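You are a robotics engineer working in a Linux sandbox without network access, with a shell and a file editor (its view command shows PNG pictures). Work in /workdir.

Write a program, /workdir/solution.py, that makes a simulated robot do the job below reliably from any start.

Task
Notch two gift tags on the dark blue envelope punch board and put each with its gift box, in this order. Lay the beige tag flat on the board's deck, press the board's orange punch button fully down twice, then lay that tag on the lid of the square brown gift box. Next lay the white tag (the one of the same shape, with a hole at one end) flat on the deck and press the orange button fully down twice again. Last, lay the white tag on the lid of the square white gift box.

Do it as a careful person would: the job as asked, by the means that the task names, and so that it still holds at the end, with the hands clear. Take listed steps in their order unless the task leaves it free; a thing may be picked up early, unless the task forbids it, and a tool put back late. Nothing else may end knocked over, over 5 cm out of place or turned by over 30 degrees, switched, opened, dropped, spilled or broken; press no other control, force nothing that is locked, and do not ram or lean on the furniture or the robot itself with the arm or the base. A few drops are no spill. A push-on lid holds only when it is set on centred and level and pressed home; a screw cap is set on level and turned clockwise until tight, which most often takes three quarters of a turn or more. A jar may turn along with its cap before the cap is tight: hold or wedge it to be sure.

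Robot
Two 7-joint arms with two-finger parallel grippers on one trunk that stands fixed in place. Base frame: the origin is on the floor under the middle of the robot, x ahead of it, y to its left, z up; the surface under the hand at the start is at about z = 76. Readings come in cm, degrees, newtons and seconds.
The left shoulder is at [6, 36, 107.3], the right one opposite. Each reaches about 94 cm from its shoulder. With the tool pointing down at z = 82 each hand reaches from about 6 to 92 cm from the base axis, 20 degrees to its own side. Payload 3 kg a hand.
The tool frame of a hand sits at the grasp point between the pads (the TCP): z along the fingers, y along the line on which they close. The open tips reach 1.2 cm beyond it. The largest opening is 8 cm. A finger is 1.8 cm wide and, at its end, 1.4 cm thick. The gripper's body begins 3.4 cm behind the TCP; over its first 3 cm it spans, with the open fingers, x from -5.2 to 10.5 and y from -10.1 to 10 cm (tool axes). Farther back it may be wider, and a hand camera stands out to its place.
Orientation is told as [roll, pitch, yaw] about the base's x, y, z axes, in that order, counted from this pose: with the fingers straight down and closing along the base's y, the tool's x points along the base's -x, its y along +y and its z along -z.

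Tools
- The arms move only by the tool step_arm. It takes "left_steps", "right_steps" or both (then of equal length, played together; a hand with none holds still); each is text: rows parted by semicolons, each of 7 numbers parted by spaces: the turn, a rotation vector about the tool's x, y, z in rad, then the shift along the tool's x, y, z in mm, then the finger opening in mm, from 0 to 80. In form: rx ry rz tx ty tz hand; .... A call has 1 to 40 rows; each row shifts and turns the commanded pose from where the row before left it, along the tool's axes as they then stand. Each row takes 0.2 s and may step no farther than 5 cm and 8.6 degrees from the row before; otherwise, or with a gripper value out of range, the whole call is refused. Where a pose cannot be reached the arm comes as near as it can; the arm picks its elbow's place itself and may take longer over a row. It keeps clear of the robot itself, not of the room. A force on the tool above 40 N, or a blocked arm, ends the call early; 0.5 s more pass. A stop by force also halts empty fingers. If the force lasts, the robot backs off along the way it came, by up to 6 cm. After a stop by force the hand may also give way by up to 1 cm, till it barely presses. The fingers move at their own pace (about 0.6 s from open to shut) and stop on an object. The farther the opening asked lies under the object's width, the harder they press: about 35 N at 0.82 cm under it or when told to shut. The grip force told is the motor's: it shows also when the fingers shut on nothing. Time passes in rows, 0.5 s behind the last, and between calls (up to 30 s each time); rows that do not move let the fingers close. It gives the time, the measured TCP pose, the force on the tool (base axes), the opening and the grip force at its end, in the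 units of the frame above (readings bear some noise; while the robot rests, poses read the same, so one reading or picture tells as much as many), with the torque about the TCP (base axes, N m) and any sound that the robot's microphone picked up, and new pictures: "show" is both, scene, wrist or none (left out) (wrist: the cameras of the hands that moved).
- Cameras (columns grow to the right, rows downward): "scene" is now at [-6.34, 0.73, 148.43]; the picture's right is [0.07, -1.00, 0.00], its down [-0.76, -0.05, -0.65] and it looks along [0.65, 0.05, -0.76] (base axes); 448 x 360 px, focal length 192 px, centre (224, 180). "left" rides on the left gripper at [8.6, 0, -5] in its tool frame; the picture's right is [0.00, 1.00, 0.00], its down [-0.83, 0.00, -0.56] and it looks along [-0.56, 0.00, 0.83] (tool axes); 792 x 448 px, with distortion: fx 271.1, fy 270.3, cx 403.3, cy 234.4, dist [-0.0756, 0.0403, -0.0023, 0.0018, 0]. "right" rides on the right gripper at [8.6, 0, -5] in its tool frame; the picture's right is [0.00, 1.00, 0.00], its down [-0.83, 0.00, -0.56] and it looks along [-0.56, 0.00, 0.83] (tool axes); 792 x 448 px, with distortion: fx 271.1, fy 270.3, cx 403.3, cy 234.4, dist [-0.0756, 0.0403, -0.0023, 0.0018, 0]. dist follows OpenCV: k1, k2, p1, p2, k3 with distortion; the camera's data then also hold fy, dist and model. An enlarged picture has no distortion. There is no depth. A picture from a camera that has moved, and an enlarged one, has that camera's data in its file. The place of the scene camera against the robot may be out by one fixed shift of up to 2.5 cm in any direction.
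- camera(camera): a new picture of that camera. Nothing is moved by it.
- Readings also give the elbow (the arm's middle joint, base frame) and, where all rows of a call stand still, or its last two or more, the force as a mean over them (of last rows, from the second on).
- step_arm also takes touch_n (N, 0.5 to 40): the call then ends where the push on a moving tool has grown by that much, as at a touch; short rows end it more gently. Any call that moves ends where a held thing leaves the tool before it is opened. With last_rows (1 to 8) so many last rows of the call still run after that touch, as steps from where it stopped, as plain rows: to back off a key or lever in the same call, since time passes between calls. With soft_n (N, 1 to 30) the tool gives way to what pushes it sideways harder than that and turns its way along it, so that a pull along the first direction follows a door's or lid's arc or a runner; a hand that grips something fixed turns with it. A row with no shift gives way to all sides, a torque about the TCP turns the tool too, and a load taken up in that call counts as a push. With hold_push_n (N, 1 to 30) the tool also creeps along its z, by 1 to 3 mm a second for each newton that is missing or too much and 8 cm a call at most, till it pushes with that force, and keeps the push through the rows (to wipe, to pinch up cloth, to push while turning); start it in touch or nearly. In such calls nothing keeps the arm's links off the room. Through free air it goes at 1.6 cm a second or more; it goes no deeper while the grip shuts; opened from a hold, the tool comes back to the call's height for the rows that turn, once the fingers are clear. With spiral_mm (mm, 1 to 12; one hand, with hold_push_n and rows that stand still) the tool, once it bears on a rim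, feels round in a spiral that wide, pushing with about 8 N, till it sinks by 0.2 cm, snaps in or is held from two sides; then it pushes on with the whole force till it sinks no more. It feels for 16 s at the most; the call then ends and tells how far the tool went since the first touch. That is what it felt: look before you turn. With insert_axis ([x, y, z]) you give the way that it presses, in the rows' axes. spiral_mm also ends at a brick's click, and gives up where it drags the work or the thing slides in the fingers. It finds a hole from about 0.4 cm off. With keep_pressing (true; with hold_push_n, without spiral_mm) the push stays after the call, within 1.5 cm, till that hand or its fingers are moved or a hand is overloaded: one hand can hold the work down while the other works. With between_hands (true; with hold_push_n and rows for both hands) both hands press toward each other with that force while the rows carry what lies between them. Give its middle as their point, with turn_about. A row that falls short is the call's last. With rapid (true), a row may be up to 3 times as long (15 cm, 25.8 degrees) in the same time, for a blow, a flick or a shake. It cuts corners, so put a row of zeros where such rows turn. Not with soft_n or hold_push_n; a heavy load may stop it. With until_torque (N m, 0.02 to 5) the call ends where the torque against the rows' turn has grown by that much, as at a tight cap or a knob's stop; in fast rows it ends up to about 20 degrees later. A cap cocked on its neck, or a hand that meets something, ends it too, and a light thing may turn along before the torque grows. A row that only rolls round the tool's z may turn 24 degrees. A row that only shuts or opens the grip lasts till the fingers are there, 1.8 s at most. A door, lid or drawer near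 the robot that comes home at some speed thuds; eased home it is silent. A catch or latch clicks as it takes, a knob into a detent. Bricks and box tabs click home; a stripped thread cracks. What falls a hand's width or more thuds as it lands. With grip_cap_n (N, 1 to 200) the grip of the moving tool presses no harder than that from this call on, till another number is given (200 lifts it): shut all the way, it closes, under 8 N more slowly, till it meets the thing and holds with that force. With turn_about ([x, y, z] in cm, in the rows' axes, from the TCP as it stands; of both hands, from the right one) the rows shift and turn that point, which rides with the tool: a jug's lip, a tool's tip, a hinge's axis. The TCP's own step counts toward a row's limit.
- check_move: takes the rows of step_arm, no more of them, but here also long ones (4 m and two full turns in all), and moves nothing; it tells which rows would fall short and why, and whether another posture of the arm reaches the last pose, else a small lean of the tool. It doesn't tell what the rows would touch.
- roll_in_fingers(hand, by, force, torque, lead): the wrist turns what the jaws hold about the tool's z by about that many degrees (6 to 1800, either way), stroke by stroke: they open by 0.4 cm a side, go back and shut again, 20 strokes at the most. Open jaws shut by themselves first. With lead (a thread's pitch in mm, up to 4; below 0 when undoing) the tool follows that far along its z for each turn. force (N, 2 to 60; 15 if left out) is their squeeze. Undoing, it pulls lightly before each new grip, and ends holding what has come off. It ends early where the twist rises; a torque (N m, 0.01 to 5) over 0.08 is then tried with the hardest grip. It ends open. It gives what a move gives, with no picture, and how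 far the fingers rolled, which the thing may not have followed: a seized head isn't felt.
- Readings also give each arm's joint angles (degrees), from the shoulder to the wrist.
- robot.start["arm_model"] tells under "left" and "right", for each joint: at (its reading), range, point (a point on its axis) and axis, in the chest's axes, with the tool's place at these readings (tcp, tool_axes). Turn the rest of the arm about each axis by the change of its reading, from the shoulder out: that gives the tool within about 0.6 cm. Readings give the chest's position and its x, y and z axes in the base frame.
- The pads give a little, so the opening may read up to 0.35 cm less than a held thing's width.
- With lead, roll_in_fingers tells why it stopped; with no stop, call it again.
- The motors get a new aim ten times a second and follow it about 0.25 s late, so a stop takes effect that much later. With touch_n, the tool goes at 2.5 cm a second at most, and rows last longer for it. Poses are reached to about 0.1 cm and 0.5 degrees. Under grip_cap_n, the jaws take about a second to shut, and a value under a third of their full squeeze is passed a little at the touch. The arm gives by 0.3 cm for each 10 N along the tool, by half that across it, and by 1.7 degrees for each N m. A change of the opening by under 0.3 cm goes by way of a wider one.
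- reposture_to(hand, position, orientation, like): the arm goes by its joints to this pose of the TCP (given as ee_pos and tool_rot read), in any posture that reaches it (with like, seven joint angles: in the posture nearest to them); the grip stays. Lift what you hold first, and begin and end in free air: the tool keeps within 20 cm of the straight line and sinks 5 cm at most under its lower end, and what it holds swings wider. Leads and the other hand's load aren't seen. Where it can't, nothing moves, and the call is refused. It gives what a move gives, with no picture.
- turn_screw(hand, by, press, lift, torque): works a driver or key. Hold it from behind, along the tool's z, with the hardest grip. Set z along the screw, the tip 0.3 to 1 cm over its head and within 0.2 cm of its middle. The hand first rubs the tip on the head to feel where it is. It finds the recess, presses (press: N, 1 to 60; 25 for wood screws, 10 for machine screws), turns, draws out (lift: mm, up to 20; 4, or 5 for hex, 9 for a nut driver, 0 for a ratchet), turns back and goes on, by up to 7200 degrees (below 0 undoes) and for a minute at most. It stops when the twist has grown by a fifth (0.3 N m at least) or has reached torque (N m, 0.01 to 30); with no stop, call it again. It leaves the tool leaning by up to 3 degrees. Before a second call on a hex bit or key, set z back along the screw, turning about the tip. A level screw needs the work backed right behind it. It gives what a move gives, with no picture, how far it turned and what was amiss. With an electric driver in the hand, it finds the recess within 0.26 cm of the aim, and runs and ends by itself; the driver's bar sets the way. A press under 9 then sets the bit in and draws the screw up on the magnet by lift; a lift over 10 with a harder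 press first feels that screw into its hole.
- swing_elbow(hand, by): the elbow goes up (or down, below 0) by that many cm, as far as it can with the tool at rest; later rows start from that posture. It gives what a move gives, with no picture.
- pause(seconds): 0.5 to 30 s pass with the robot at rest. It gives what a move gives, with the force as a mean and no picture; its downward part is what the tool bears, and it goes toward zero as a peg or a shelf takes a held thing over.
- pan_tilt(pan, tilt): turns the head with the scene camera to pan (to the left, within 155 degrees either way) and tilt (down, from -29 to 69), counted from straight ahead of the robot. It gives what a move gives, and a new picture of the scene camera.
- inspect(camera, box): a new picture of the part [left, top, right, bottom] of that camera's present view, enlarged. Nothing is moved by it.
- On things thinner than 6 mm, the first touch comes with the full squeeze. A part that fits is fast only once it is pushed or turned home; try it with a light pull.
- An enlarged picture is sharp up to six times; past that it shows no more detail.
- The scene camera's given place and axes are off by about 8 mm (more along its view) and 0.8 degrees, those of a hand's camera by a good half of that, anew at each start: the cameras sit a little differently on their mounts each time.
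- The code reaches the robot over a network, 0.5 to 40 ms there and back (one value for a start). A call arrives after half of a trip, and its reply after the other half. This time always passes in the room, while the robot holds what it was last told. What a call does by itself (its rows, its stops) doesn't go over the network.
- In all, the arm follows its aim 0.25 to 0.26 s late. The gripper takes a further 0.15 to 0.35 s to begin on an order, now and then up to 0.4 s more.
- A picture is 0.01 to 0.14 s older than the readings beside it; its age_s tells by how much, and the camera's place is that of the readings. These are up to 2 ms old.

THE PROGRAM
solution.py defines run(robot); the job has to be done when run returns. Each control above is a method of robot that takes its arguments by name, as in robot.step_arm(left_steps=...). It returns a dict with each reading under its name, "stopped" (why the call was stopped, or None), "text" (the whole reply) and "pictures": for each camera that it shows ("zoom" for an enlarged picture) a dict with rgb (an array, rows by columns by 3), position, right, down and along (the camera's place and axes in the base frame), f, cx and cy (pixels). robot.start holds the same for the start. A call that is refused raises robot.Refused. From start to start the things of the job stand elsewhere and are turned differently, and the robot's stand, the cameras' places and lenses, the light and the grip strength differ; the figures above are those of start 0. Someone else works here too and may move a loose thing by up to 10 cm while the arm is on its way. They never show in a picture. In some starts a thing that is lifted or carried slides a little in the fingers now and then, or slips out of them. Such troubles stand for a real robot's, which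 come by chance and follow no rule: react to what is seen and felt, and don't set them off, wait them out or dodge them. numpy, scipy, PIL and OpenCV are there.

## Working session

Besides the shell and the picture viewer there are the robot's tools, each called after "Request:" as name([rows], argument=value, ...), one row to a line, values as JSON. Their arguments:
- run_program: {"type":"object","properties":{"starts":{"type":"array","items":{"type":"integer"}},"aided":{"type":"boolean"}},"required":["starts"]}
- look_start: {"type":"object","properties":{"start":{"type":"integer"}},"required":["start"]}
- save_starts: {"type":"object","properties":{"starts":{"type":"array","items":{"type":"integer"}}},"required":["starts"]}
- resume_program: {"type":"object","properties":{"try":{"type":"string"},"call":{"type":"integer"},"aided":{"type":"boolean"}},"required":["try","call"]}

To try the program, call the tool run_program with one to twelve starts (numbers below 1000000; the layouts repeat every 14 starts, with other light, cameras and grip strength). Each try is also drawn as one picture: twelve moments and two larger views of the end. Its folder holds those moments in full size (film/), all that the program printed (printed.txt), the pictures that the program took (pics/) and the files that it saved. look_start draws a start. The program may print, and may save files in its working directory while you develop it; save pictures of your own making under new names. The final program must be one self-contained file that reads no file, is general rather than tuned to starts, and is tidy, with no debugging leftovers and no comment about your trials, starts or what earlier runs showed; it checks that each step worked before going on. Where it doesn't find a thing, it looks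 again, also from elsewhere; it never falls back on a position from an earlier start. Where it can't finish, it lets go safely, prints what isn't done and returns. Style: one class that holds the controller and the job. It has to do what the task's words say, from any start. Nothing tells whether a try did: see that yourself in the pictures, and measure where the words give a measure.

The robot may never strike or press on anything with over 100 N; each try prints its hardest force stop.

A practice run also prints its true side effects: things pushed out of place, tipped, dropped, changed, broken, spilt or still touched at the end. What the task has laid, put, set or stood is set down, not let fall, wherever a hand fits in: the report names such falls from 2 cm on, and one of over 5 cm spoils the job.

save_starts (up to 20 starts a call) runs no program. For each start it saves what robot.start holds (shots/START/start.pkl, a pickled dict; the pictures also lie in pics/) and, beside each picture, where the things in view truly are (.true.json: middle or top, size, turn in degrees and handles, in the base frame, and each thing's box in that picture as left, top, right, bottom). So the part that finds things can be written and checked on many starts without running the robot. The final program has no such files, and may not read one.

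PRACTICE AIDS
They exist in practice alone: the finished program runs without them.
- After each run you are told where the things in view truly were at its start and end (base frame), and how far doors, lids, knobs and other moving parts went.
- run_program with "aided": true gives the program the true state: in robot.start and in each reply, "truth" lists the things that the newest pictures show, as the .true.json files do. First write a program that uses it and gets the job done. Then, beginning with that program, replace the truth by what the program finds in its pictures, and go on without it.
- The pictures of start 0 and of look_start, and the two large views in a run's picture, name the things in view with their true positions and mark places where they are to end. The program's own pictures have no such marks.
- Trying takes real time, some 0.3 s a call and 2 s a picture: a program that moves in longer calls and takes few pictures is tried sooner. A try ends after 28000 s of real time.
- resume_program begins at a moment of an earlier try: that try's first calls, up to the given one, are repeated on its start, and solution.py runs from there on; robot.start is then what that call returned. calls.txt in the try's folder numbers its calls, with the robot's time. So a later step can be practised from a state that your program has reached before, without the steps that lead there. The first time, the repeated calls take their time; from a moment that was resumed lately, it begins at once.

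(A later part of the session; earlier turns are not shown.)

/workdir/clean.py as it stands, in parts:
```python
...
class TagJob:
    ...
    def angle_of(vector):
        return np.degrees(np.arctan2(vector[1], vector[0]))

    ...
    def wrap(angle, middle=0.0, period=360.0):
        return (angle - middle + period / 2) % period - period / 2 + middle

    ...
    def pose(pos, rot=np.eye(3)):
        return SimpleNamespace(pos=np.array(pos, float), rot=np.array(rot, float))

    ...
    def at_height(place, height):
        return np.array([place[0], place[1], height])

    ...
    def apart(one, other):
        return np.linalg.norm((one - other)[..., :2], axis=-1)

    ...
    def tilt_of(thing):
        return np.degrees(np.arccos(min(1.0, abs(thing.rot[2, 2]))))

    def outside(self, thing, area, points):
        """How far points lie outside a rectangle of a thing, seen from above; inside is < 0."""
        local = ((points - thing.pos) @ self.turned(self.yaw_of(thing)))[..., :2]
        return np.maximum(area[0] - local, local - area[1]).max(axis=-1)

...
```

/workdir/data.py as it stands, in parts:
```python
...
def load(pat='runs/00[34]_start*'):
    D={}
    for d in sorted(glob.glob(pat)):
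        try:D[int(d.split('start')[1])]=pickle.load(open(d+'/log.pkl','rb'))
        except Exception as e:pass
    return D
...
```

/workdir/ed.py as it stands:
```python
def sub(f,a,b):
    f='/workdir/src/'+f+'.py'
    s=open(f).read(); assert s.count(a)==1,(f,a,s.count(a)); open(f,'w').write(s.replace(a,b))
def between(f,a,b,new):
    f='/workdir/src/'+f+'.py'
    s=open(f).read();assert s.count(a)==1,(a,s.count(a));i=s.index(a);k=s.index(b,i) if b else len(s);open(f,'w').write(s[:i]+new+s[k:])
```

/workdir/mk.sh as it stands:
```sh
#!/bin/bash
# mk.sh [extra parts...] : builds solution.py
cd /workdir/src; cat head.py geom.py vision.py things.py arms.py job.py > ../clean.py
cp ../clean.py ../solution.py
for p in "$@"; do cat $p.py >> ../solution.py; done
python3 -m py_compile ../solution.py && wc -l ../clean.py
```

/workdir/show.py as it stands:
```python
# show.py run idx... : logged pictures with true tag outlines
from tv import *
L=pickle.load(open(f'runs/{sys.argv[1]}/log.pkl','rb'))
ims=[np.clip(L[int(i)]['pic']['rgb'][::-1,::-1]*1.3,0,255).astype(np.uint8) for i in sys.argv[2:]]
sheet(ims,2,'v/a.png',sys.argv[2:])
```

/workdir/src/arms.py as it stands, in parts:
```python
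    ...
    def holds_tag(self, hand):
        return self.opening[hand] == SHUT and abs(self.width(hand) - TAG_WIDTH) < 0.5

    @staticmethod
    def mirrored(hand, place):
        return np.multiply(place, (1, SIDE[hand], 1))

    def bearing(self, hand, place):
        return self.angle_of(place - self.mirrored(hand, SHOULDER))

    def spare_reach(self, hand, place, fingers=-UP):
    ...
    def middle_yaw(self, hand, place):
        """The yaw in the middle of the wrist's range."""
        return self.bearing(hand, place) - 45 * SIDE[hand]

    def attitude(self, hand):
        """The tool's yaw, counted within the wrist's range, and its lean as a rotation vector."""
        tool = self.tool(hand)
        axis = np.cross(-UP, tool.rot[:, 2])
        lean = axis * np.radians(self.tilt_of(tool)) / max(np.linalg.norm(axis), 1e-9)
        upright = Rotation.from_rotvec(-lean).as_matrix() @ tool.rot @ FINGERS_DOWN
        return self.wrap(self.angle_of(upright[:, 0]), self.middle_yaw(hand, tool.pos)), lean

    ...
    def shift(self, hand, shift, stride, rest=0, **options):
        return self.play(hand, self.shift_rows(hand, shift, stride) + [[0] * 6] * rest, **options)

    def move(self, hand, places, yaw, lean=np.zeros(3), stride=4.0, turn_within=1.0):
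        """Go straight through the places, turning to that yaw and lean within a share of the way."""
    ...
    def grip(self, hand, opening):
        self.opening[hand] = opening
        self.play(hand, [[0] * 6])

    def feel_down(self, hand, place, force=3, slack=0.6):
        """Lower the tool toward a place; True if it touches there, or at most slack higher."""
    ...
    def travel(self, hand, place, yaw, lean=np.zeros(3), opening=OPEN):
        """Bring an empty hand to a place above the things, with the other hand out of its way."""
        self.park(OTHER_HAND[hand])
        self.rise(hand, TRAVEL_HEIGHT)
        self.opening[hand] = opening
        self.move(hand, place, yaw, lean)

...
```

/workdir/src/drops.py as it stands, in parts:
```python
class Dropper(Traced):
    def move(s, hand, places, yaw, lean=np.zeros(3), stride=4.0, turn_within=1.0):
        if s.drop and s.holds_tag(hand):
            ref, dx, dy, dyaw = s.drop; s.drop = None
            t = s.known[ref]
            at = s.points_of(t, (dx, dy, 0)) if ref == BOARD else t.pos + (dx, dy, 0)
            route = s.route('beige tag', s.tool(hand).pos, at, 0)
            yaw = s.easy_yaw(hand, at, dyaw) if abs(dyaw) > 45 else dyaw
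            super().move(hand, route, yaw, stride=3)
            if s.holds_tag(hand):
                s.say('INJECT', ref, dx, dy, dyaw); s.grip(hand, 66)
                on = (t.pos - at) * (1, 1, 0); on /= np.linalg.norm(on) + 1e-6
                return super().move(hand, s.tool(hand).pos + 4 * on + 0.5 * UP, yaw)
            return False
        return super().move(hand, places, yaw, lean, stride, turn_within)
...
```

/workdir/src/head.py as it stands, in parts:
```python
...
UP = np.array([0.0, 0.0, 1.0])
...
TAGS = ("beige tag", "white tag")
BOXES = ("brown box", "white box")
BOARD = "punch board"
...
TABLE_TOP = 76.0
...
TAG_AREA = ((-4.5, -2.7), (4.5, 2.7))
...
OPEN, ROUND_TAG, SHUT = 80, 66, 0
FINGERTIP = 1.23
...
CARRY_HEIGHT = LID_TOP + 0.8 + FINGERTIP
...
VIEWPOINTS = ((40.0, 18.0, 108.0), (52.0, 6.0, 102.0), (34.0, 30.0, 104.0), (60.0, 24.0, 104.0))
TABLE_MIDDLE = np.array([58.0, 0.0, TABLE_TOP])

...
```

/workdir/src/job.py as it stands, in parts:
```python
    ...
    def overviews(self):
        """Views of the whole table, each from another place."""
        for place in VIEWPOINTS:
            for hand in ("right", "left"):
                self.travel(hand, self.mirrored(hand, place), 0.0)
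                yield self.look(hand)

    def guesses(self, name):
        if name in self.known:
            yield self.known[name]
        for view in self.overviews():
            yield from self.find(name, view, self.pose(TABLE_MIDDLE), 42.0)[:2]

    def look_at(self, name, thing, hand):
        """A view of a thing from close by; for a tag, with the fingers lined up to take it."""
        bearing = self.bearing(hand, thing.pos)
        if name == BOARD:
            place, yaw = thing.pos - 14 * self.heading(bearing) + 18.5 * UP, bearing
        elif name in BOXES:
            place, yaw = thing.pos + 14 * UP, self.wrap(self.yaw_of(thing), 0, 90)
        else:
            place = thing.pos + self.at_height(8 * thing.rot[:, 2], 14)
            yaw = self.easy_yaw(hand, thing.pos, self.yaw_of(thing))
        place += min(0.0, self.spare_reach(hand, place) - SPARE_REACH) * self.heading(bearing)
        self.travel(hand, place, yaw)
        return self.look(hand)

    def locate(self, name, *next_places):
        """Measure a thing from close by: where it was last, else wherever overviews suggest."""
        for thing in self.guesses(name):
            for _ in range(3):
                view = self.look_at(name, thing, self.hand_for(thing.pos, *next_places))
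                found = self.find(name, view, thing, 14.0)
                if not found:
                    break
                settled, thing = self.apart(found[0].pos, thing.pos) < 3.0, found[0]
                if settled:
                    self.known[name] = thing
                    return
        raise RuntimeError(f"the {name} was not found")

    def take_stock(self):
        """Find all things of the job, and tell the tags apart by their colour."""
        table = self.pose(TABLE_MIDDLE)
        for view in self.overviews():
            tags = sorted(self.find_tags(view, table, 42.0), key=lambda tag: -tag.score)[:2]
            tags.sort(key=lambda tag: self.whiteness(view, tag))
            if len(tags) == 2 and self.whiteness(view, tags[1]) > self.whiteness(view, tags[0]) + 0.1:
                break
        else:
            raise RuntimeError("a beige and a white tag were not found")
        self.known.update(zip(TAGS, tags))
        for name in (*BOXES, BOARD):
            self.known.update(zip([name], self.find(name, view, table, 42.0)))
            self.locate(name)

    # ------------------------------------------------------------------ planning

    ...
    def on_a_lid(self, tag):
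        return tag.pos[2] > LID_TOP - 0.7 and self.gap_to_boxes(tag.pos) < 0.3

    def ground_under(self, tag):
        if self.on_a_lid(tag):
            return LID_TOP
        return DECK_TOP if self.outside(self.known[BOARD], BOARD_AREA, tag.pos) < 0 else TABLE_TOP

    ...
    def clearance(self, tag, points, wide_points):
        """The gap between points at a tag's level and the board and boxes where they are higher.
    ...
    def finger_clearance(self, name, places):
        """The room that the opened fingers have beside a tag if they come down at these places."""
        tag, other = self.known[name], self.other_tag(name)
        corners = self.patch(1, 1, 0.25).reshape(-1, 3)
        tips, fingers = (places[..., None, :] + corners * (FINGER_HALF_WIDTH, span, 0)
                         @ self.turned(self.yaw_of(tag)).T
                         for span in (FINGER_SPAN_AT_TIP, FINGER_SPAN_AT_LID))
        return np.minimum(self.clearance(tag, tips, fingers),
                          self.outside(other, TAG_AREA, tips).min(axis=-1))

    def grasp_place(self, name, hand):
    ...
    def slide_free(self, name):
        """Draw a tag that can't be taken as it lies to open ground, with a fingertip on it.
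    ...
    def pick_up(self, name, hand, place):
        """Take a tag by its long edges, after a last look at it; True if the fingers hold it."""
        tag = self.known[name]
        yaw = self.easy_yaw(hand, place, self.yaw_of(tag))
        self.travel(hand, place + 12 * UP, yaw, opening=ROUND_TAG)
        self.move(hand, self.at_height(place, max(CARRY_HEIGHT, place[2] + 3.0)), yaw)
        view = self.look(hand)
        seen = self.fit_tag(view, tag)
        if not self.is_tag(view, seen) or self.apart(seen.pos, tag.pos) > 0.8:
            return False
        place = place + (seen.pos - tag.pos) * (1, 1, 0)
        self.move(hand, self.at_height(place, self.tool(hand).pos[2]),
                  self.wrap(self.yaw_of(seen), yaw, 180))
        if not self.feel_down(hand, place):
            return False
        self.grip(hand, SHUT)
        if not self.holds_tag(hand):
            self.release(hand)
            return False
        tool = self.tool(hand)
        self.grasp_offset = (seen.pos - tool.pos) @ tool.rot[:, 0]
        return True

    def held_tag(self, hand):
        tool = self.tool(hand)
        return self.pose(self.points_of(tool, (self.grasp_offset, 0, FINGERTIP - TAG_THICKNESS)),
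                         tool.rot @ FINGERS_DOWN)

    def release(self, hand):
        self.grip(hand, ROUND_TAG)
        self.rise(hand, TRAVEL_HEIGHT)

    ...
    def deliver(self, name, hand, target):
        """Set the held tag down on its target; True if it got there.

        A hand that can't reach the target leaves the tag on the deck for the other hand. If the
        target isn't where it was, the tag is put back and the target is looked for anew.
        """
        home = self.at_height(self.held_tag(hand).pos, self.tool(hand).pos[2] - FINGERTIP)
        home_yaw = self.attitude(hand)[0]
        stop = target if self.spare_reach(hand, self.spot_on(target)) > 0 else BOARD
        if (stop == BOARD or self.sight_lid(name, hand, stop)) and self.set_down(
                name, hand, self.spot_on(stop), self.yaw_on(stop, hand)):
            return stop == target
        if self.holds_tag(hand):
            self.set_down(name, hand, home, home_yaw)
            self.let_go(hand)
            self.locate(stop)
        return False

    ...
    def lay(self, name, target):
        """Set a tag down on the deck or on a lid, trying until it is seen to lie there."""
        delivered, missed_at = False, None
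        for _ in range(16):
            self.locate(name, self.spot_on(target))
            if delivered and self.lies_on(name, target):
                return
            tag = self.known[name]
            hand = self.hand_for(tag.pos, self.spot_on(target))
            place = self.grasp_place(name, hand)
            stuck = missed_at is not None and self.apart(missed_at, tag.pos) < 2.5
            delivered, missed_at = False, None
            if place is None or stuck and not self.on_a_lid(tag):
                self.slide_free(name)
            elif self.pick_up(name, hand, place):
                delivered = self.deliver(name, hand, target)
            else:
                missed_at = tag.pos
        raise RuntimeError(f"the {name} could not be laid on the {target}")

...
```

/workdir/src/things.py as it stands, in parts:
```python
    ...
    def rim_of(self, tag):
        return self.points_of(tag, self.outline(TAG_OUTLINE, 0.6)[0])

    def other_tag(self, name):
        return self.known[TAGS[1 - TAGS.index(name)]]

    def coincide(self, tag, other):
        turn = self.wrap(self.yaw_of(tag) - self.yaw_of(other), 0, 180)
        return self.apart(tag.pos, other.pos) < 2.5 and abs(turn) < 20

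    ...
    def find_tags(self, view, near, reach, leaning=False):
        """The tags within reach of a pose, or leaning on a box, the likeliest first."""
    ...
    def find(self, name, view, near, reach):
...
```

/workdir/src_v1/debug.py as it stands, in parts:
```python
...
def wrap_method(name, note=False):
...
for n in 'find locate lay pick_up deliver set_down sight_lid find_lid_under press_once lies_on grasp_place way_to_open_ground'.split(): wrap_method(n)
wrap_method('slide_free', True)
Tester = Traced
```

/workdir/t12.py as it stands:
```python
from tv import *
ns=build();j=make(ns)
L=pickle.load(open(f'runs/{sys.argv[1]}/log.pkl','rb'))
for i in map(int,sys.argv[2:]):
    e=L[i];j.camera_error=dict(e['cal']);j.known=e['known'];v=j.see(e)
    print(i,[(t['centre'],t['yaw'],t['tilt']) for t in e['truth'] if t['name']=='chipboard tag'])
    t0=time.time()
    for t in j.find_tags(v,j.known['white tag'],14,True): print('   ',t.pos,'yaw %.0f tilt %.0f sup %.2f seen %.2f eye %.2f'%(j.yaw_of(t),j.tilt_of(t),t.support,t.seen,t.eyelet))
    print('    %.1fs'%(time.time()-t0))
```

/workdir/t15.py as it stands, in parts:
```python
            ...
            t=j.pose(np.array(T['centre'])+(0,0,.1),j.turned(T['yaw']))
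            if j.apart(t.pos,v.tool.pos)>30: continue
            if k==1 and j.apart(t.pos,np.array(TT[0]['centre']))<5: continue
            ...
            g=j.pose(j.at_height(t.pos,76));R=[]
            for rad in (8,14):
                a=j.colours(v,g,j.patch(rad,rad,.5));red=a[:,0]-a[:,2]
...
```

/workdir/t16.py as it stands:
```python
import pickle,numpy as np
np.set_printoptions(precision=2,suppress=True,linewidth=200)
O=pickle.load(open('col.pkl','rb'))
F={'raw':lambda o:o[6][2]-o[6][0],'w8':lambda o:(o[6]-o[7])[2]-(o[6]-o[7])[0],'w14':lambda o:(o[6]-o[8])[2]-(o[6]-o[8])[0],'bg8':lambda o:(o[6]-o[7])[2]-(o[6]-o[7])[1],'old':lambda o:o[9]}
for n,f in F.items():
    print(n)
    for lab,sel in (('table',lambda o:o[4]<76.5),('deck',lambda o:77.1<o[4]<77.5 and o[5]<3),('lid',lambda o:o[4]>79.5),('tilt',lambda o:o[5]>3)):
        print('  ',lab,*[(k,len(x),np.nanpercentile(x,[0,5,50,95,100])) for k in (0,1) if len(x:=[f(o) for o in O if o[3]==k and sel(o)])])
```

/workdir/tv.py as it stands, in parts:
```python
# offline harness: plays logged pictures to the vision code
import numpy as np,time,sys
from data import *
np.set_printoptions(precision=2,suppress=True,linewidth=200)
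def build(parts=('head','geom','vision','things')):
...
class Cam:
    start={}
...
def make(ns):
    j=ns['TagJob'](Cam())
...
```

```bash
cd /workdir && cat >> t16.py <<'E'
print('per run, against the middle of the first view that shows both')
for n,f in F.items():
    R=[];gaps=[]
    for d in sorted({o[0] for o in O}):
        oo=[o for o in O if o[0]==d]
        first=next((i for i in sorted({o[1] for o in oo}) if len([o for o in oo if o[1]==i])==2),None)
        if first is None: continue
        a,b=[f(o) for o in oo if o[1]==first];gaps.append(b-a)
        R+=[(o,(f(o)-(a+b)/2)*(2*o[3]-1)) for o in oo]
    print(n,'gap',np.percentile(gaps,[0,50,100]))
    for lab,sel in (('table',lambda o:o[4]<76.5),('tablenear',lambda o:o[4]<76.5 and o[10]<8),('deck',lambda o:77.1<o[4]<77.5 and o[5]<3),('lid',lambda o:o[4]>79.5),('tilt',lambda o:o[5]>3)):
        print('  ',lab,*[(k,len(x),np.nanpercentile(x,[0,5,50])) for k in (0,1) if len(x:=[m for o,m in R if o[3]==k and sel(o)])])
E
python3 t16.py | sed -n '/per run/,$p'
```

```text
per run, against the middle of the first view that shows both
raw gap [-0.    0.21  0.34]
   table (0, 106, array([-0.08, -0.  ,  0.1 ])) (1, 149, array([-0.03, -0.  ,  0.1 ]))
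   tablenear (0, 69, array([-0.08, -0.01,  0.1 ])) (1, 38, array([-0.03,  0.  ,  0.1 ]))
   deck (0, 87, array([-0.3 , -0.26, -0.11])) (1, 67, array([0.04, 0.08, 0.27]))
   lid (0, 164, array([0.02, 0.05, 0.11])) (1, 70, array([-0.01,  0.  ,  0.09]))
   tilt (0, 59, array([-0.1 ,  0.07,  0.09])) (1, 19, array([-0.05, -0.03,  0.02]))
w8 gap [0.07 0.2  0.28]
   table (0, 106, array([0.02, 0.04, 0.12])) (1, 149, array([-0.08, -0.04,  0.09]))
   tablenear (0, 69, array([0.02, 0.06, 0.13])) (1, 38, array([-0.04, -0.03,  0.08]))
   deck (0, 87, array([-0.07, -0.03,  0.05])) (1, 67, array([-0.12, -0.01,  0.12]))
   lid (0, 164, array([0.  , 0.02, 0.11])) (1, 70, array([-0.15, -0.03,  0.09]))
   tilt (0, 59, array([0.  , 0.05, 0.08])) (1, 19, array([-0.01, -0.01,  0.02]))
w14 gap [0.03 0.2  0.27]
   table (0, 106, array([-0.01,  0.02,  0.11])) (1, 149, array([-0.08, -0.03,  0.08]))
   tablenear (0, 69, array([-0.01,  0.04,  0.12])) (1, 38, array([-0.08, -0.02,  0.08]))
   deck (0, 87, array([-0.15, -0.14, -0.02])) (1, 67, array([-0.04,  0.04,  0.18]))
   lid (0, 164, array([0.03, 0.06, 0.11])) (1, 70, array([-0.09,  0.03,  0.1 ]))
   tilt (0, 59, array([-0.02,  0.04,  0.06])) (1, 19, array([-0.05, -0.01,  0.02]))
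bg8 gap [0.05 0.14 0.19]
   table (0, 106, array([-0.  ,  0.03,  0.08])) (1, 149, array([-0.05, -0.02,  0.06]))
   tablenear (0, 69, array([-0.  ,  0.04,  0.09])) (1, 38, array([-0.02, -0.01,  0.06]))
   deck (0, 87, array([-0.04, -0.01,  0.04])) (1, 67, array([-0.08,  0.01,  0.08]))
   lid (0, 164, array([0.  , 0.01, 0.08])) (1, 70, array([-0.07, -0.03,  0.07]))
   tilt (0, 59, array([0.  , 0.05, 0.06])) (1, 19, array([-0.  ,  0.  ,  0.02]))
old gap [0.21 0.45 0.67]
   table (0, 106, array([-0.05,  0.09,  0.25])) (1, 149, array([-0.19, -0.07,  0.21]))
   tablenear (0, 69, array([0.01, 0.12, 0.29])) (1, 38, array([-0.09, -0.01,  0.23]))
   deck (0, 87, array([0.51, 0.54, 0.84])) (1, 67, array([-0.98, -0.69, -0.37]))
   lid (0, 164, array([-0.19, -0.07,  0.38])) (1, 70, array([-0.68, -0.51, -0.03]))
   tilt (0, 59, array([0.02, 0.02, 0.08])) (1, 19, array([-0.83, -0.56, -0.18]))
```

```bash
cd /workdir && sed -i 's/if j.apart(t.pos,v.tool.pos)>30: continue/if j.apart(t.pos,v.tool.pos)>55: continue/; s/for rad in (8,14)/for rad in (7,10)/' t15.py && python3 t15.py && cat > t17.py <<'E'
import pickle,numpy as np
np.set_printoptions(precision=2,suppress=True,linewidth=200)
O=pickle.load(open('col.pkl','rb'))
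F={'raw':lambda o:o[6][2]-o[6][0],'w7':lambda o:(o[6]-o[7])[2]-(o[6]-o[7])[0],'w10':lambda o:(o[6]-o[8])[2]-(o[6]-o[8])[0],'old':lambda o:o[9]}
P={}
for o in O:P.setdefault((o[0],o[1]),{})[o[3]]=o
kind=lambda o:'tilt' if o[5]>3 else 'table' if o[4]<76.6 else 'deck' if o[4]<77.6 else 'lid'
for n,f in F.items():
    R={}
    for p in P.values():
        if len(p)==2 and max(p[0][10],p[1][10])<45:R.setdefault((kind(p[0]),kind(p[1])),[]).append(f(p[1])-f(p[0]))
    print(n)
    for k,v in R.items():print('   ',k,len(v),np.nanpercentile(v,[0,5,50]))
E
python3 t17.py; python3 show.py 009_start4 27 28; sed -i "s/j.known\['white tag'\],14,True/j.known['beige tag'],14,True/" t12.py; python3 t12.py 009_start4 27
```

```text
959
raw
    ('table', 'table') 64 [-0.  -0.   0.2]
    ('lid', 'deck') 24 [0.34 0.35 0.45]
    ('deck', 'table') 38 [-0.17 -0.14 -0.07]
    ('lid', 'table') 21 [0.15 0.15 0.2 ]
    ('lid', 'lid') 29 [0.18 0.19 0.21]
    ('lid', 'tilt') 17 [0.08 0.15 0.21]
    ('tilt', 'table') 23 [0.01 0.05 0.11]
w7
    ('table', 'table') 64 [0.04 0.09 0.2 ]
    ('lid', 'deck') 24 [0.18 0.2  0.25]
    ('deck', 'table') 38 [0.03 0.05 0.1 ]
    ('lid', 'table') 21 [0.08 0.13 0.17]
    ('lid', 'lid') 29 [0.13 0.15 0.19]
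    ('lid', 'tilt') 17 [0.   0.09 0.17]
    ('tilt', 'table') 23 [0.09 0.1  0.16]
w10
    ('table', 'table') 64 [0.03 0.04 0.21]
    ('lid', 'deck') 24 [0.2  0.23 0.29]
    ('deck', 'table') 38 [-0.08 -0.03  0.05]
    ('lid', 'table') 21 [0.1  0.12 0.19]
    ('lid', 'lid') 29 [0.16 0.17 0.19]
    ('lid', 'tilt') 17 [0.   0.09 0.17]
    ('tilt', 'table') 23 [0.09 0.12 0.16]
old
    ('table', 'table') 64 [0.2  0.22 0.45]
    ('lid', 'deck') 24 [-0.72 -0.68 -0.26]
    ('deck', 'table') 38 [0.56 0.73 0.97]
    ('lid', 'table') 21 [0.28 0.31 0.52]
    ('lid', 'lid') 29 [0.26 0.32 0.49]
    ('lid', 'tilt') 17 [-0.65 -0.42  0.11]
    ('tilt', 'table') 23 [0.1  0.22 0.64]
27 [([44.2, -13.0, 78.5], 177.0, 33), ([42.1, 12.8, 76.1], -97.0, 0)]
    12.6s
```

View /workdir/v/a.png

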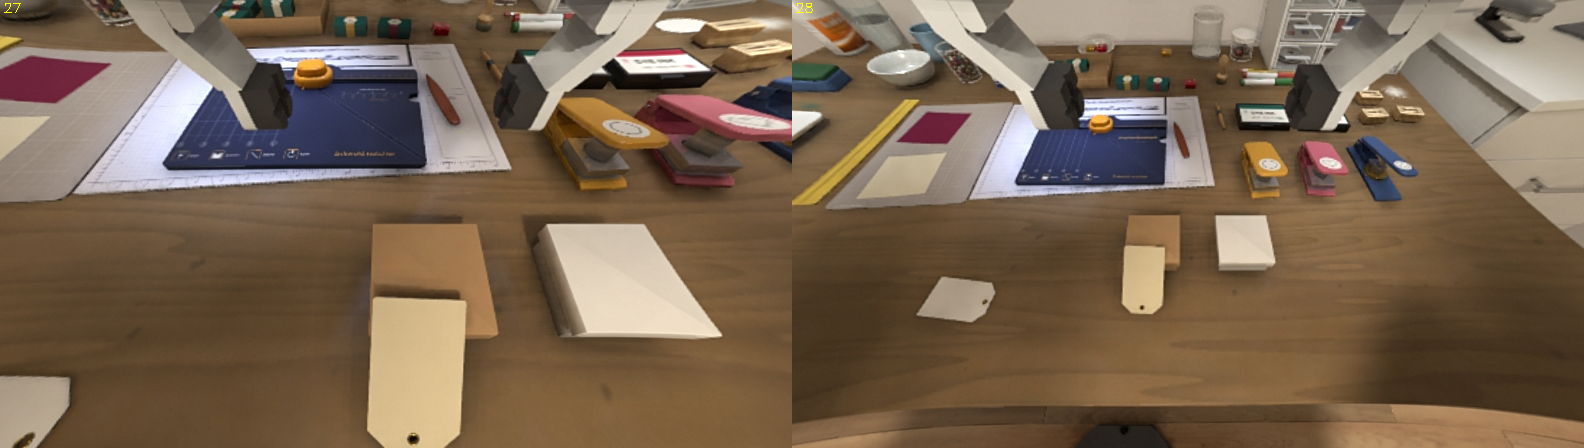

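```bash
cd /workdir && python3 - <<'E'
from ed import *
between('job','    def guesses(','    def look_at(','''    def tell_tags_apart(self, view, tags):
        """Name the two likeliest tags by their colour; False if they aren't told apart."""
        pair = sorted(tags, key=lambda tag: -tag.score)[:2]
        whiteness = [self.whiteness(view, tag) for tag in pair]
        if len(pair) < 2 or abs(whiteness[1] - whiteness[0]) < 0.1:
            return False
        self.known.update(zip(TAGS, pair if whiteness[0] < whiteness[1] else pair[::-1]))
        return True

    def guesses(self, name):
        """Where a thing may be: where it was last, then wherever overviews suggest."""
        if name in self.known:
            yield self.known[name]
        for view in self.overviews():
            if name not in TAGS:
                yield from self.find(name, view, self.pose(TABLE_MIDDLE), TABLE_REACH)[:2]
                continue
            tags = self.find_tags(view, self.pose(TABLE_MIDDLE), TABLE_REACH, leaning=True)
            rest = [tag for tag in tags if not self.coincide(tag, self.other_tag(name))]
            if len(rest) < len(tags):
                yield from rest[:2]
            elif self.tell_tags_apart(view, tags):
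                yield self.known[name]

''')
sub('job','"""Measure a thing from close by: where it was last, else wherever overviews suggest."""','"""Measure a thing from close by, with the hand that is best placed to move it on."""')
between('job','''            tags = sorted(self.find_tags(view, table''','    # ------------------------------------------------------------------ planning','''            if self.tell_tags_apart(view, self.find_tags(view, table, TABLE_REACH)):
                break
        else:
            raise RuntimeError("a beige and a white tag were not found")
        for name in (*BOXES, BOARD):
            self.known.update(zip([name], self.find(name, view, table, TABLE_REACH)))
            self.locate(name)

''')
sub('job','"""Find all things of the job, and tell the tags apart by their colour."""','"""Find all things of the job."""')
sub('head','TABLE_MIDDLE = np.array([58.0, 0.0, TABLE_TOP])','TABLE_MIDDLE, TABLE_REACH = np.array([58.0, 0.0, TABLE_TOP]), 42.0')
sub('job','''        return np.minimum(self.clearance(tag, tips, fingers),
                          self.outside(other, TAG_AREA, tips).min(axis=-1))
''','''        room = self.clearance(tag, tips, fingers)
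        if self.outside(other, TAG_AREA, self.rim_of(tag)).min() < -0.5:
            return room
        return np.minimum(room, self.outside(other, TAG_AREA, tips).min(axis=-1))
''')
sub('job','''        if not self.feel_down(hand, place):
            return False
        self.grip(hand, SHUT)
        if not self.holds_tag(hand):
            self.release(hand)
            return False
        tool = self.tool(hand)
        self.grasp_offset = (seen.pos - tool.pos) @ tool.rot[:, 0]
        return True
''','''        return self.feel_down(hand, place) and self.close_on(hand, seen)

    @staticmethod
    def leans_end_on(tag):
        """Whether a tag is propped up at one end, so that both its long edges are free."""
        return abs(tag.rot[2, 0]) > 0.35 and abs(tag.rot[2, 1]) < 0.35

    def pluck(self, name, hand):
        """Take a tag that leans end on, with the hand leaning as it does, and bring it level."""
        tag = self.known[name]
        normal, lean = tag.rot[:, 2], self.lean_to(tag.rot[:, 2])
        downhill = -np.sign(tag.rot[2, 0]) * tag.rot[:, 0]
        outward = Rotation.from_rotvec(-lean).apply(downhill)
        yaw = self.wrap(self.angle_of(outward), self.middle_yaw(hand, tag.pos))
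        along = np.clip(4.5 - 2.0 / abs(downhill[2]), 0.0, 2.2)
        place = tag.pos + along * downhill + (FINGERTIP - 0.7) * normal
        self.travel(hand, place + 5 * normal + 8 * UP, yaw, lean, ROUND_TAG + 6)
        self.move(hand, place + 3 * normal, yaw, lean)
        self.shift(hand, place - self.tool(hand).pos, 0.15, touch_n=3)
        if not self.close_on(hand, tag):
            return False
        self.move(hand, [place + normal, self.at_height(place + 4 * outward, CARRY_HEIGHT)], yaw)
        return True

    def close_on(self, hand, tag):
        """Shut the fingers; if they don't hold the tag across its width, draw them back."""
        self.grip(hand, SHUT)
        if not self.holds_tag(hand):
            self.release(hand)
            return False
        tool = self.tool(hand)
        self.grasp_offset = (tag.pos - tool.pos) @ tool.rot[:, 0]
        return True
''')
sub('job','''        home = self.at_height(self.held_tag(hand).pos, self.tool(hand).pos[2] - FINGERTIP)
        home_yaw = self.attitude(hand)[0]
''','''        tag = self.held_tag(hand)
        home, home_yaw = self.at_height(tag.pos, self.ground_under(tag)), self.attitude(hand)[0]
''')
sub('job','''            if place is None or stuck and not self.on_a_lid(tag):
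                self.slide_free(name)
            elif self.pick_up(name, hand, place):
''','''            if stuck and not self.on_a_lid(tag) or place is None and not self.leans_end_on(tag):
                self.slide_free(name)
            elif self.pluck(name, hand) if place is None else self.pick_up(name, hand, place):
''')
sub('arms','''        axis = np.cross(-UP, tool.rot[:, 2])
        lean = axis * np.radians(self.tilt_of(tool)) / max(np.linalg.norm(axis), 1e-9)
''','''        lean = self.lean_to(-tool.rot[:, 2])
''')
sub('geom','''    def outside(''','''    @staticmethod
    def lean_to(direction):
        """The rotation vector that takes the vertical to a direction."""
        axis = np.cross(UP, direction)
        return axis * np.arccos(min(1.0, direction[2])) / max(np.linalg.norm(axis), 1e-9)

    def outside(''')
sub('debug',"wrap_method('slide_free', True)","wrap_method('slide_free', True); wrap_method('pluck', True)")
sub('drops',"if s.drop and s.holds_tag(hand):","if s.drop and s.holds_tag(hand) and turn_within < 1:")
E
cat > src/cases.py <<'E'
W, B, O = 'white box', 'brown box', 'white tag'
CASES = {0: [(W, -5.5, 0, 0), (W, -7.5, 0, 0), (W, -4.3, 0.5, 10), (B, -6.5, 0, -15)],
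         4: [(O, 2, 1, 30), (B, -4.9, 1, 0), (W, -5.0, 2.5, 20), (O, 5, 3, 70)]}
E
./mk.sh debug ids cases drops debug_run
```

```text
1038 ../clean.py
```

Request:
run_program(starts=[0,4], aided=true)

```text
start 0: the program ran to its end; ended at 484 s after 222 calls; force stops 0; side effects: none; picture: runs/010_start0/film.png
truly, at the start (base frame, cm): chipboard tag middle [54.1, 9.9, 76.1], turned 116.0 degrees; punch board deck top [74.0, 0.3, 77.2], turned -90.0 degrees; orange punch button middle [82.5, -1.7, 79.1], slid to -0.0 (shut 0.0, open 0.8); brown gift box lid top [55.0, -14.0, 79.7], turned -90.0 degrees; chipboard tag middle [55.1, 22.4, 76.1], turned -168.0 degrees; white gift box lid top [55.0, -27.0, 79.7], turned -90.0 degrees; card square middle [70.4, 33.5, 76.3]; gift box lid middle [55.0, -27.0, 78.9], turned -90.0 degrees; gift box middle [55.0, -27.0, 77.7], turned -90.0 degrees; craft mat middle [78.1, 31.5, 76.1], turned -86.0 degrees; gift box lid middle [55.0, -14.0, 78.9], turned -90.0 degrees; circle punch lever middle [69.7, -32.6, 80.2], turned to -0.0 degrees (shut 0.0, open 7.0); gift box middle [55.0, -14.0, 77.7], turned -90.0 degrees; ruler middle [79.0, 45.5, 76.1], turned 2.0 degrees; card square middle [84.4, 35.1, 76.3]; kitchen scale tare button middle [66.8, 57.9, 77.9], slid to -0.0 (shut 0.0, open 0.2)
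truly, at the end (base frame, cm): chipboard tag middle [45.6, -29.4, 76.1], turned 45.0 degrees; punch board deck top [74.0, 0.3, 77.2], turned -90.0 degrees; orange punch button middle [82.5, -1.7, 79.1], slid to -0.0 (shut 0.0, open 0.8); brown gift box lid top [55.0, -14.0, 79.7], turned -90.0 degrees; chipboard tag middle [55.1, 22.4, 76.1], turned -168.0 degrees; white gift box lid top [55.3, -27.3, 79.7], turned -90.0 degrees; gift box lid middle [55.3, -27.3, 78.9], turned -90.0 degrees; gift box middle [55.2, -27.2, 77.7], turned -90.0 degrees; gift box lid middle [55.0, -14.0, 78.9], turned -90.0 degrees; gift box middle [55.0, -14.0, 77.7], turned -90.0 degrees; circle punch lever middle [69.7, -32.6, 80.2], turned to -0.0 degrees (shut 0.0, open 7.0); circle punch middle [70.3, -32.5, 77.5], turned -86.0 degrees; heart punch lever middle [70.4, -43.5, 80.3], turned to -0.0 degrees (shut 0.0, open 7.0); heart punch middle [70.8, -43.5, 77.5], turned -95.0 degrees; card square middle [50.0, 55.0, 76.0]; flower embosser lever middle [71.3, -55.1, 80.8], turned to -0.0 degrees (shut 0.0, open 7.0)
truly, parts that move: orange punch button slides from 0 (shut) to 8 (open) mm: -0 at the start, -0 to -0 on the way, -0 at the end; circle punch lever turns from 0 (shut) to 7 (open) degrees: -0 at the start, -0 to -0 on the way, -0 at the end; kitchen scale tare button slides from 0 (shut) to 2 (open) mm: -0 at the start, -0 to -0 on the way, -0 at the end; heart punch lever turns from 0 (shut) to 7 (open) degrees: -0 at the start, -0 to -0 on the way, -0 at the end; flower embosser lever turns from 0 (shut) to 7 (open) degrees: -0 at the start, -0 to -0 on the way, -0 at the end
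own', '376 right hand out of reach, approached as far as the ', '378 right hand out of reach, approached as far as the ', '379 right hand out of reach, approached as far as the ', '379 no-find', '380 right hand out of reach, approached as far as the ', '381 right hand out of reach, approached as far as the ', '381 no-find', '383 right hand out of reach, approached as far as the ', '384 right hand out of reach, approached as far as the ', '390 right hand out of reach, approached as far as the ', '391 right hand out of reach, approached as far as the ', '391 no-find', '392 right hand out of reach, approached as far as the ', '393 right hand out of reach, approached as far as the ', '393 no-find', '395 right hand out of reach, approached as far as the ', '396 right hand out of reach, approached as far as the ', '404 right hand out of reach, approached as far as the ', '406 right hand out of reach, approached as far as the ', '410 right hand out of reach, approached as far as the ', '424 right hand out of reach, approached as far as the ', '426 right hand out of reach, approached as far as the ', '430 right hand out of reach, approached as far as the ', '430 no-set_down', '441 right hand out of reach, approached as far as the ', '442 right hand out of reach, approached as far as the ', '443 right hand out of reach, approached as far as the ', '443 no-find', '445 right hand out of reach, approached as far as the ', '446 right hand out of reach, approached as far as the ', '446 no-find', '448 right hand out of reach, approached as far as the ', '448 right hand out of reach, approached as far as the ', '454 right hand out of reach, approached as far as the ', '454 right hand out of reach, approached as far as the ', '454 no-find', '456 right hand out of reach, approached as far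 as the ', '456 right hand out of reach, approached as far as the ', '456 no-find', '458 right hand out of reach, approached as far as the ', '459 right hand out of reach, approached as far as the ', '468 right hand out of reach, approached as far as the ', '468 no-find', '469 right hand out of reach, approached as far as the ', '469 no-find', '471 right hand out of reach, approached as far as the ', '472 no-find', '475 right hand out of reach, approached as far as the ', '477 right hand out of reach, approached as far as the ', '477 no-find', '478 right hand out of reach, approached as far as the ', '481 no-find']
t 484.4 looks 50 ['484 right hand out of reach, approached as far as the ']

start 4: the program ran to its end; ended at 774 s after 417 calls; force stops 0; side effects: none; picture: runs/010_start4/film.png
truly, at the start (base frame, cm): chipboard tag middle [40.4, 7.8, 76.1], turned 140.0 degrees; punch board deck top [69.0, 0.3, 77.2], turned -90.0 degrees; orange punch button middle [77.5, -1.7, 79.1], slid to -0.0 (shut 0.0, open 0.8); brown gift box lid top [50.0, -14.0, 79.7], turned -90.0 degrees; chipboard tag middle [53.2, 12.6, 76.1], turned -97.0 degrees; white gift box lid top [50.0, -27.0, 79.7], turned -90.0 degrees; circle punch lever middle [64.7, -32.6, 80.2], turned to -0.0 degrees (shut 0.0, open 7.0); gift box lid middle [50.0, -27.0, 78.9], turned -90.0 degrees; circle punch middle [65.4, -32.5, 77.5], turned -86.0 degrees; heart punch lever middle [65.4, -43.4, 80.3], turned to -0.0 degrees (shut 0.0, open 7.0); gift box middle [50.0, -27.0, 77.7], turned -90.0 degrees; heart punch middle [65.9, -43.5, 77.5], turned -95.0 degrees; gift box lid middle [50.0, -14.0, 78.9], turned -90.0 degrees; gift box middle [50.0, -14.0, 77.7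], turned -90.0 degrees; scoring tool middle [74.7, -17.9, 76.7], turned 13.0 degrees; flower embosser lever middle [66.3, -55.1, 80.8], turned to -0.0 degrees (shut 0.0, open 7.0)
truly, at the end (base frame, cm): chipboard tag middle [68.3, -0.9, 77.3], turned 90.0 degrees; punch board deck top [69.0, 0.3, 77.2], turned -90.0 degrees; orange punch button middle [77.5, -1.7, 79.1], slid to -0.0 (shut 0.0, open 0.8); brown gift box lid top [50.0, -14.0, 79.7], turned -90.0 degrees; chipboard tag middle [53.2, 12.6, 76.1], turned -96.0 degrees; white gift box lid top [50.1, -27.1, 79.7], turned -90.0 degrees; gift box lid middle [50.1, -27.1, 78.9], turned -90.0 degrees; gift box middle [50.0, -27.0, 77.7], turned -90.0 degrees; card square middle [45.0, 55.0, 76.0]; circle punch lever middle [64.7, -32.6, 80.2], turned to -0.0 degrees (shut 0.0, open 7.0); gift box lid middle [50.0, -14.0, 78.9], turned -90.0 degrees; heart punch lever middle [65.4, -43.4, 80.3], turned to -0.0 degrees (shut 0.0, open 7.0); gift box middle [50.0, -14.0, 77.7], turned -90.0 degrees; circle punch middle [65.4, -32.5, 77.5], turned -86.0 degrees; card square middle [65.4, 33.6, 76.3]; heart punch middle [65.9, -43.5, 77.5], turned -95.0 degrees
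truly, parts that move: orange punch button slides from 0 (shut) to 8 (open) mm: -0 at the start, -0 to -0 on the way, -0 at the end; circle punch lever turns from 0 (shut) to 7 (open) degrees: -0 at the start, -0 to -0 on the way, -0 at the end; heart punch lever turns from 0 (shut) to 7 (open) degrees: -0 at the start, -0 to -0 on the way, -0 at the end; flower embosser lever turns from 0 (shut) to 7 (open) degrees: -0 at the start, -0 to -0 on the way, -0 at the end; kitchen scale tare button slides from 0 (shut) to 2 (open) mm: -0 at the start, -0 to -0 on the way, -0 at the end
held thing left the tool; t', '485 no-sight_lid', '486 right hand out of reach, approached as far as the ', '488 right hand out of reach, approached as far as the ', '492 right hand out of reach, approached as far as the ', '493 right hand out of reach, approached as far as the ', '494 right hand out of reach, approached as far as the ', '495 right hand out of reach, approached as far as the ', '507 right hand out of reach, approached as far as the ', '509 right hand out of reach, approached as far as the ', '514 right hand out of reach, approached as far as the ', '514 no-set_down', '516 right hand out of reach, approached as far as the ', '525 right hand out of reach, approached as far as the ', '526 right hand out of reach, approached as far as the ', '527 right hand out of reach, approached as far as the ', '527 no-find', '529 right hand out of reach, approached as far as the ', '530 right hand out of reach, approached as far as the ', '530 no-find', '531 right hand out of reach, approached as far as the ', '532 right hand out of reach, approached as far as the ', '534 no-find', '537 right hand out of reach, approached as far as the ', '538 right hand out of reach, approached as far as the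 ', '538 no-find', '540 right hand out of reach, approached as far as the ', '540 right hand out of reach, approached as far as the ', '548 right hand out of reach, approached as far as the ', '548 right hand out of reach, approached as far as the ', '550 right hand out of reach, approached as far as the ', '551 right hand out of reach, approached as far as the ', '555 right hand out of reach, approached as far as the ', '556 right hand out of reach, approached as far as the ', '557 right hand out of reach, approached as far as the ', '558 right hand out of reach, approached as far as the ', '573 right hand out of reach, approached as far as the ', '573 no-pick_up', '574 right hand out of reach, approached as far as the ', '575 right hand out of reach, approached as far as the ', '575 slide_free', '580 right hand out of reach, approached as far as the ', '581 right hand out of reach, approached as far as the ', '582 right hand out of reach, approached as far as the ', '619 no-sight_lid', '620  the held thing left the tool; t']
('white tag', 5, 3, 70) ok looks 83 94 119s [] ['689  the held thing left the tool; t', '689 no-set_down', '712  the held thing left the tool; t', '712 no-set_down', '737  the held thing left the tool; t', '737 no-set_down']
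t 774.3 looks 94 []
```

```bash
cd /workdir; for r in 010_start0 010_start4; do cut -c1-330 runs/$r/printed.txt | head -6; n=$(grep -n "out of reach" runs/$r/trace.txt | head -1 | cut -d: -f1); sed -n "$((n-16)),$((n+5))p" runs/$r/trace.txt | sed 's/  */ /g' | cut -c1-200; echo; done
```

```text
('white box', -5.5, 0, 0) ok looks 4 10 70s [([49.4, -26.9, 78.6], 0.0, 34)] ['46 no-sight_lid', '53 pluck']
('white box', -7.5, 0, 0) ok looks 10 19 122s [] ['132 no-sight_lid', '134 no-find', '163 slide_free']
('white box', -4.3, 0.5, 10) the white box was not found looks 19 50 271s [([49.5, -26.6, 78.6], -175.0, 33)] ['251 no-sight_lid', '269 pluck', '300 right hand out of reach, approached as far as the ', '304 right hand out of reach, approached as far as the ', '310 right hand out of reach, approached as far as the ', '312 right h
t 484.4 looks 50 ['484 right hand out of reach, approached as far as the ']
 253.6 find beige tag view <[ 54.83 -26.83 77.2 ] y10 t0 > 14.00
 253.6 => find [<[ 49.46 -26.57 78.62] y-175 t33 sup0.88 see1.00 eye1.14>]
 268.7 . r 3 [45.14, -26.54, 92.68] [0.5, 0.0, 4.7] F [0.4, -0.6, -1.7] w 7.97 
 268.7 LOOK 22 [([49.5, -26.6, 78.6], -175.0, 33), ([55.1, 22.4, 76.1], -168.0, 0)]
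 268.7 find beige tag view <[ 49.46 -26.57 78.62] y-175 t33 sup0.88 see1.00 eye1.14> 14.00
 268.7 => find [<[ 49.35 -26.68 78.77] y-176 t27 sup0.84 see1.00 eye0.65>]
 268.7 grasp_place beige tag right
 268.7 pluck beige tag right
 286.6 . r 25 [46.76, -26.88, 91.74] [0.9, 26.8, -175.4] F [-1.2, -0.1, 0.9] w 7.17 
 287.9 . r 3 [47.68, -26.59, 82.0] [0.2, 27.2, -176.1] F [-0.3, 0.8, 0.1] w 7.17 
 292.6 . r 21 [49.12, -26.85, 79.06] [0.2, 27.1, -176.1] F [0.1, 0.3, -0.3] w 7.17 {'touch_n': 3} 
 294.2 . r 1 [49.12, -26.85, 79.07] [0.2, 27.1, -176.1] F [0.3, 0.0, 0.2] w 5.29 
 296.1 . r 4 [45.06, -27.01, 81.77] [0.0, -0.1, -175.9] F [-0.2, 0.7, -0.5] w 5.29 
 296.1 => pluck True
 296.1 deliver beige tag right white box
 296.1 sight_lid beige tag right white box
 299.5 . r 31 [47.54, -26.94, 81.57] [-0.6, 0.2, 125.0] F [-0.2, 0.6, 0.5] w 5.29 ['right hand out of reach, approached as far as the arm can: row 9 (row 9: joint 5, 6 at its']
 299.5 LOOK 23 [([47.6, -27.0, 81.0], 126.0, 7), ([55.1, 22.4, 76.1], -168.0, 0)]
 299.5 find_lid_under view <[ 47.6 -27. 80.54] y125 t1 > <[ 54.78 -27.01 79.97] y-1 t0 sup0.90 see1.00>
 299.5 => find_lid_under <[ 55.17 -27.26 79.53] y-0 t0 sup0.95 see0.81>
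 299.5 => sight_lid True
 299.5 set_down beige tag right [ 54.78 -27.01 79.7 ] -0.73

('white tag', 2, 1, 30) ok looks 4 10 88s [] ['46  the held thing left the tool; t', '46 no-set_down']
('brown box', -4.9, 1, 0) ok looks 10 19 79s [] ['126  the held thing left the tool; t', '126 no-sight_lid', '150  the held thing left the tool; t', '150 no-sight_lid']
('white box', -5.0, 2.5, 20) ok looks 19 83 465s [([44.1, -24.7, 78.6], 16.0, 30)] ['208 no-sight_lid', '215 pluck', '239 right hand out of reach, approached as far as the ', '239 no-sight_lid', '255 right hand out of reach, approached as far as the ', '257 right hand out of reach, approached as far as the ', '258 right hand out
('white tag', 5, 3, 70) ok looks 83 94 119s [] ['689  the held thing left the tool; t', '689 no-set_down', '712  the held thing left the tool; t', '712 no-set_down', '737  the held thing left the tool; t', '737 no-set_down']
t 774.3 looks 94 []
 210.6 find beige tag view <[ 48.89 -22.41 77.2 ] y20 t0 > 14.00
 210.6 => find [<[ 44.1 -24.73 78.62] y17 t31 sup0.95 see1.00 eye0.55>]
 215.0 . r 3 [40.06, -24.67, 92.51] [0.2, 0.0, 16.6] F [0.1, 0.6, 0.0] w 8.0 
 215.0 LOOK 22 [([44.1, -24.7, 78.6], 16.0, 30), ([53.2, 12.6, 76.1], -96.0, 0)]
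 215.0 find beige tag view <[ 44.1 -24.73 78.62] y17 t31 sup0.95 see1.00 eye0.55> 14.00
 215.0 => find [<[ 43.99 -24.69 78.64] y17 t30 sup0.92 see1.00 eye0.47>]
 215.0 grasp_place beige tag right
 215.0 pluck beige tag right
 224.4 . r 25 [41.1, -24.96, 91.31] [7.3, 29.0, -162.9] F [1.0, -0.3, 0.1] w 7.19 
 225.5 . r 3 [41.73, -24.81, 81.67] [6.2, 29.0, -163.2] F [-0.4, 0.1, -0.5] w 7.19 
 230.5 . r 22 [43.47, -24.96, 78.81] [6.3, 28.9, -163.2] F [-0.7, 0.5, -0.3] w 7.19 {'touch_n': 3} 
 232.1 . r 1 [43.47, -24.95, 78.82] [6.3, 28.9, -163.2] F [-0.2, 0.9, 0.1] w 5.3 
 233.4 . r 4 [39.61, -25.85, 81.68] [0.3, 0.3, -164.9] F [0.4, -0.6, -0.4] w 5.3 
 233.4 => pluck True
 233.4 deliver beige tag right white box
 233.4 sight_lid beige tag right white box
 238.8 . r 33 [46.47, -26.93, 81.61] [-0.3, -0.2, 54.7] F [-0.2, 0.5, 0.6] w 5.3 ['right hand out of reach, approached as far as the arm can: row 20 (row 20: joint 6, 7 at i']
 238.8 LOOK 23 [([46.2, -27.3, 81.1], -125.0, 3), ([53.2, 12.6, 76.1], -96.0, 0)]
 238.8 find_lid_under view <[ 46.23 -27.27 80.58] y55 t0 > <[ 49.89 -27.02 79.88] y0 t0 sup0.94 see1.00>
 238.8 => sight_lid False
 238.8 set_down beige tag right [ 40.02 -25.74 76. ] 195.10
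 245.3 . r 24 [39.71, -25.98, 81.64] [0.1, -0.1, -165.4] F [0.5, -0.6, 0.6] w 5.3 
```

```bash
cd /workdir && ls runs/010_start0; grep -n "" runs/010_start0/calls.txt | awk 'NR>=5 && NR<=8' | cut -c1-300; cat kin.py | head -40; python3 -c "
import pickle
s=pickle.load(open('shots/0/start.pkl','rb'))
print([ (j['at'],j['range']) for j in s['arm_model']['right']['joints']] if 'joints' in s['arm_model']['right'] else s['arm_model']['right'])"; grep -E "out of reach" runs/010_start0/trace.txt | head -3 | cut -c1-400
```

```text
calls.txt
film
film.png
log.pkl
pics
printed.txt
solution.py
trace.txt
5:5 10.6 s camera
6:6 13.4 s step_arm
7:7 13.4 s camera
8:8 17.2 s step_arm
import pickle, numpy as np
from scipy.spatial.transform import Rotation as Rot
from scipy.optimize import least_squares
st=pickle.load(open('/workdir/shots/0/start.pkl','rb'))
R0=np.diag([-1.,1,-1])
def fk(hand,q):
    m=st['arm_model'][hand]
    R=np.eye(3);t=np.zeros(3)
    for a,p,d in zip(m['axis'],m['point'],np.radians(np.array(q)-m['at'])):
        a=np.array(a)/np.linalg.norm(a);p=np.array(p)
        r=Rot.from_rotvec(a*d).as_matrix()
        t=t+R@(p-r@p);R=R@r
    return R@np.array(m['tcp'])+t+np.array(st['chest position']),R@np.array(m['tool_axes']).T
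def ik(hand,p,R,q0=None):
    m=st['arm_model'][hand]
    q0=np.array(m['at'] if q0 is None else q0,float)
    lo,hi=np.array(m['range']).T
    lo=lo.copy();lo[3]=28
    def f(q):
        pp,RR=fk(hand,q)
        return np.r_[pp-p,20*Rot.from_matrix(R.T@RR).as_rotvec(),0.002*q[2]]
    r=least_squares(f,np.clip(q0,lo+1,hi-1),bounds=(lo,hi))
    return r.x,np.linalg.norm(r.fun[:6])
def pose(yaw,lean=0):
    return Rot.from_euler('z',yaw,degrees=True).as_matrix()@Rot.from_euler('y',-lean,degrees=True).as_matrix()@R0
if __name__=='__main__':
    np.set_printoptions(precision=1,suppress=True)
    for h in ('left','right'):
        for yaw in (-150,-120,-90,0,90,120,150):
            q,e=ik(h,np.array([50,5,77.2]),pose(yaw));print(h,yaw,q,round(e,2))
    for x in (72,74,76,77,78,79):
        q,e=ik('right',np.array([x,0,78.4]),pose(0));print(x,q,round(e,2))
    for lean in (0,10,15,20,25,30,35):
        q,e=ik('right',np.array([87.5,-1.7,80.]),pose(23,lean));print('button',lean,q,round(e,2))
        q,e=ik('right',np.array([79,0.3,78.4]),pose(0,lean));print('deck',lean,q,round(e,2))
{'at': [5.0, -14.75, 4.58, 136.51, 1.37, 58.21, 8.72], 'range': [[-164.0, 164.0], [-99.0, 99.0], [-164.0, 164.0], [6.0, 174.0], [-164.0, 164.0], [-33.0, 179.0], [-209.0, 119.0]], 'point': [[6.0, -36.0, 0.0], [6.0, -36.0, 0.0], [-2.01, -36.7, 30.56], [5.85, -35.35, 32.65], [42.38, -29.56, 19.43], [42.38, -29.56, 19.43], [51.07, -28.23, 8.73]], 'axis': [[0.0, 0.0, 1.0], [-0.0872, 0.9962, 0.0], [-0.2536, -0.0222, 0.9671], [-0.1638, 0.9863, -0.0203], [0.8401, 0.1287, -0.5269], [-0.1514, 0.9885, 0.0], [-0.0001, 0.0, -1.0]], 'slides': [False, False, False, False, False, False, False], 'tcp': [51.07, -28.23, -1.27], 'tool_axes': [[-1.0, 0.0002, 0.0001], [0.0002, 1.0, 0.0], [-0.0001, 0.0, -1.0]]}
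 299.5        . r 31 [47.54, -26.94, 81.57] [-0.6, 0.2, 125.0] F [-0.2, 0.6, 0.5] w 5.29   ['right hand out of reach, approached as far as the arm can: row 9 (row 9: joint 5, 6 at its']
 303.5        . r 21 [46.31, -26.96, 81.61] [-0.7, -0.9, 46.4] F [0.4, 0.6, -0.1] w 5.29   ['right hand out of reach, approached as far as the arm can: row 11 (row 11: joint 6, 7 at i']
 310.4        . r 5 [47.89, -27.02, 81.69] [-1.1, -1.9, 46.3] F [-0.3, -0.4, 0.9] w 6.61   ['right hand out of reach, approached as far as the arm can: row 3 (row 3: joint 6, 7 at its']
```

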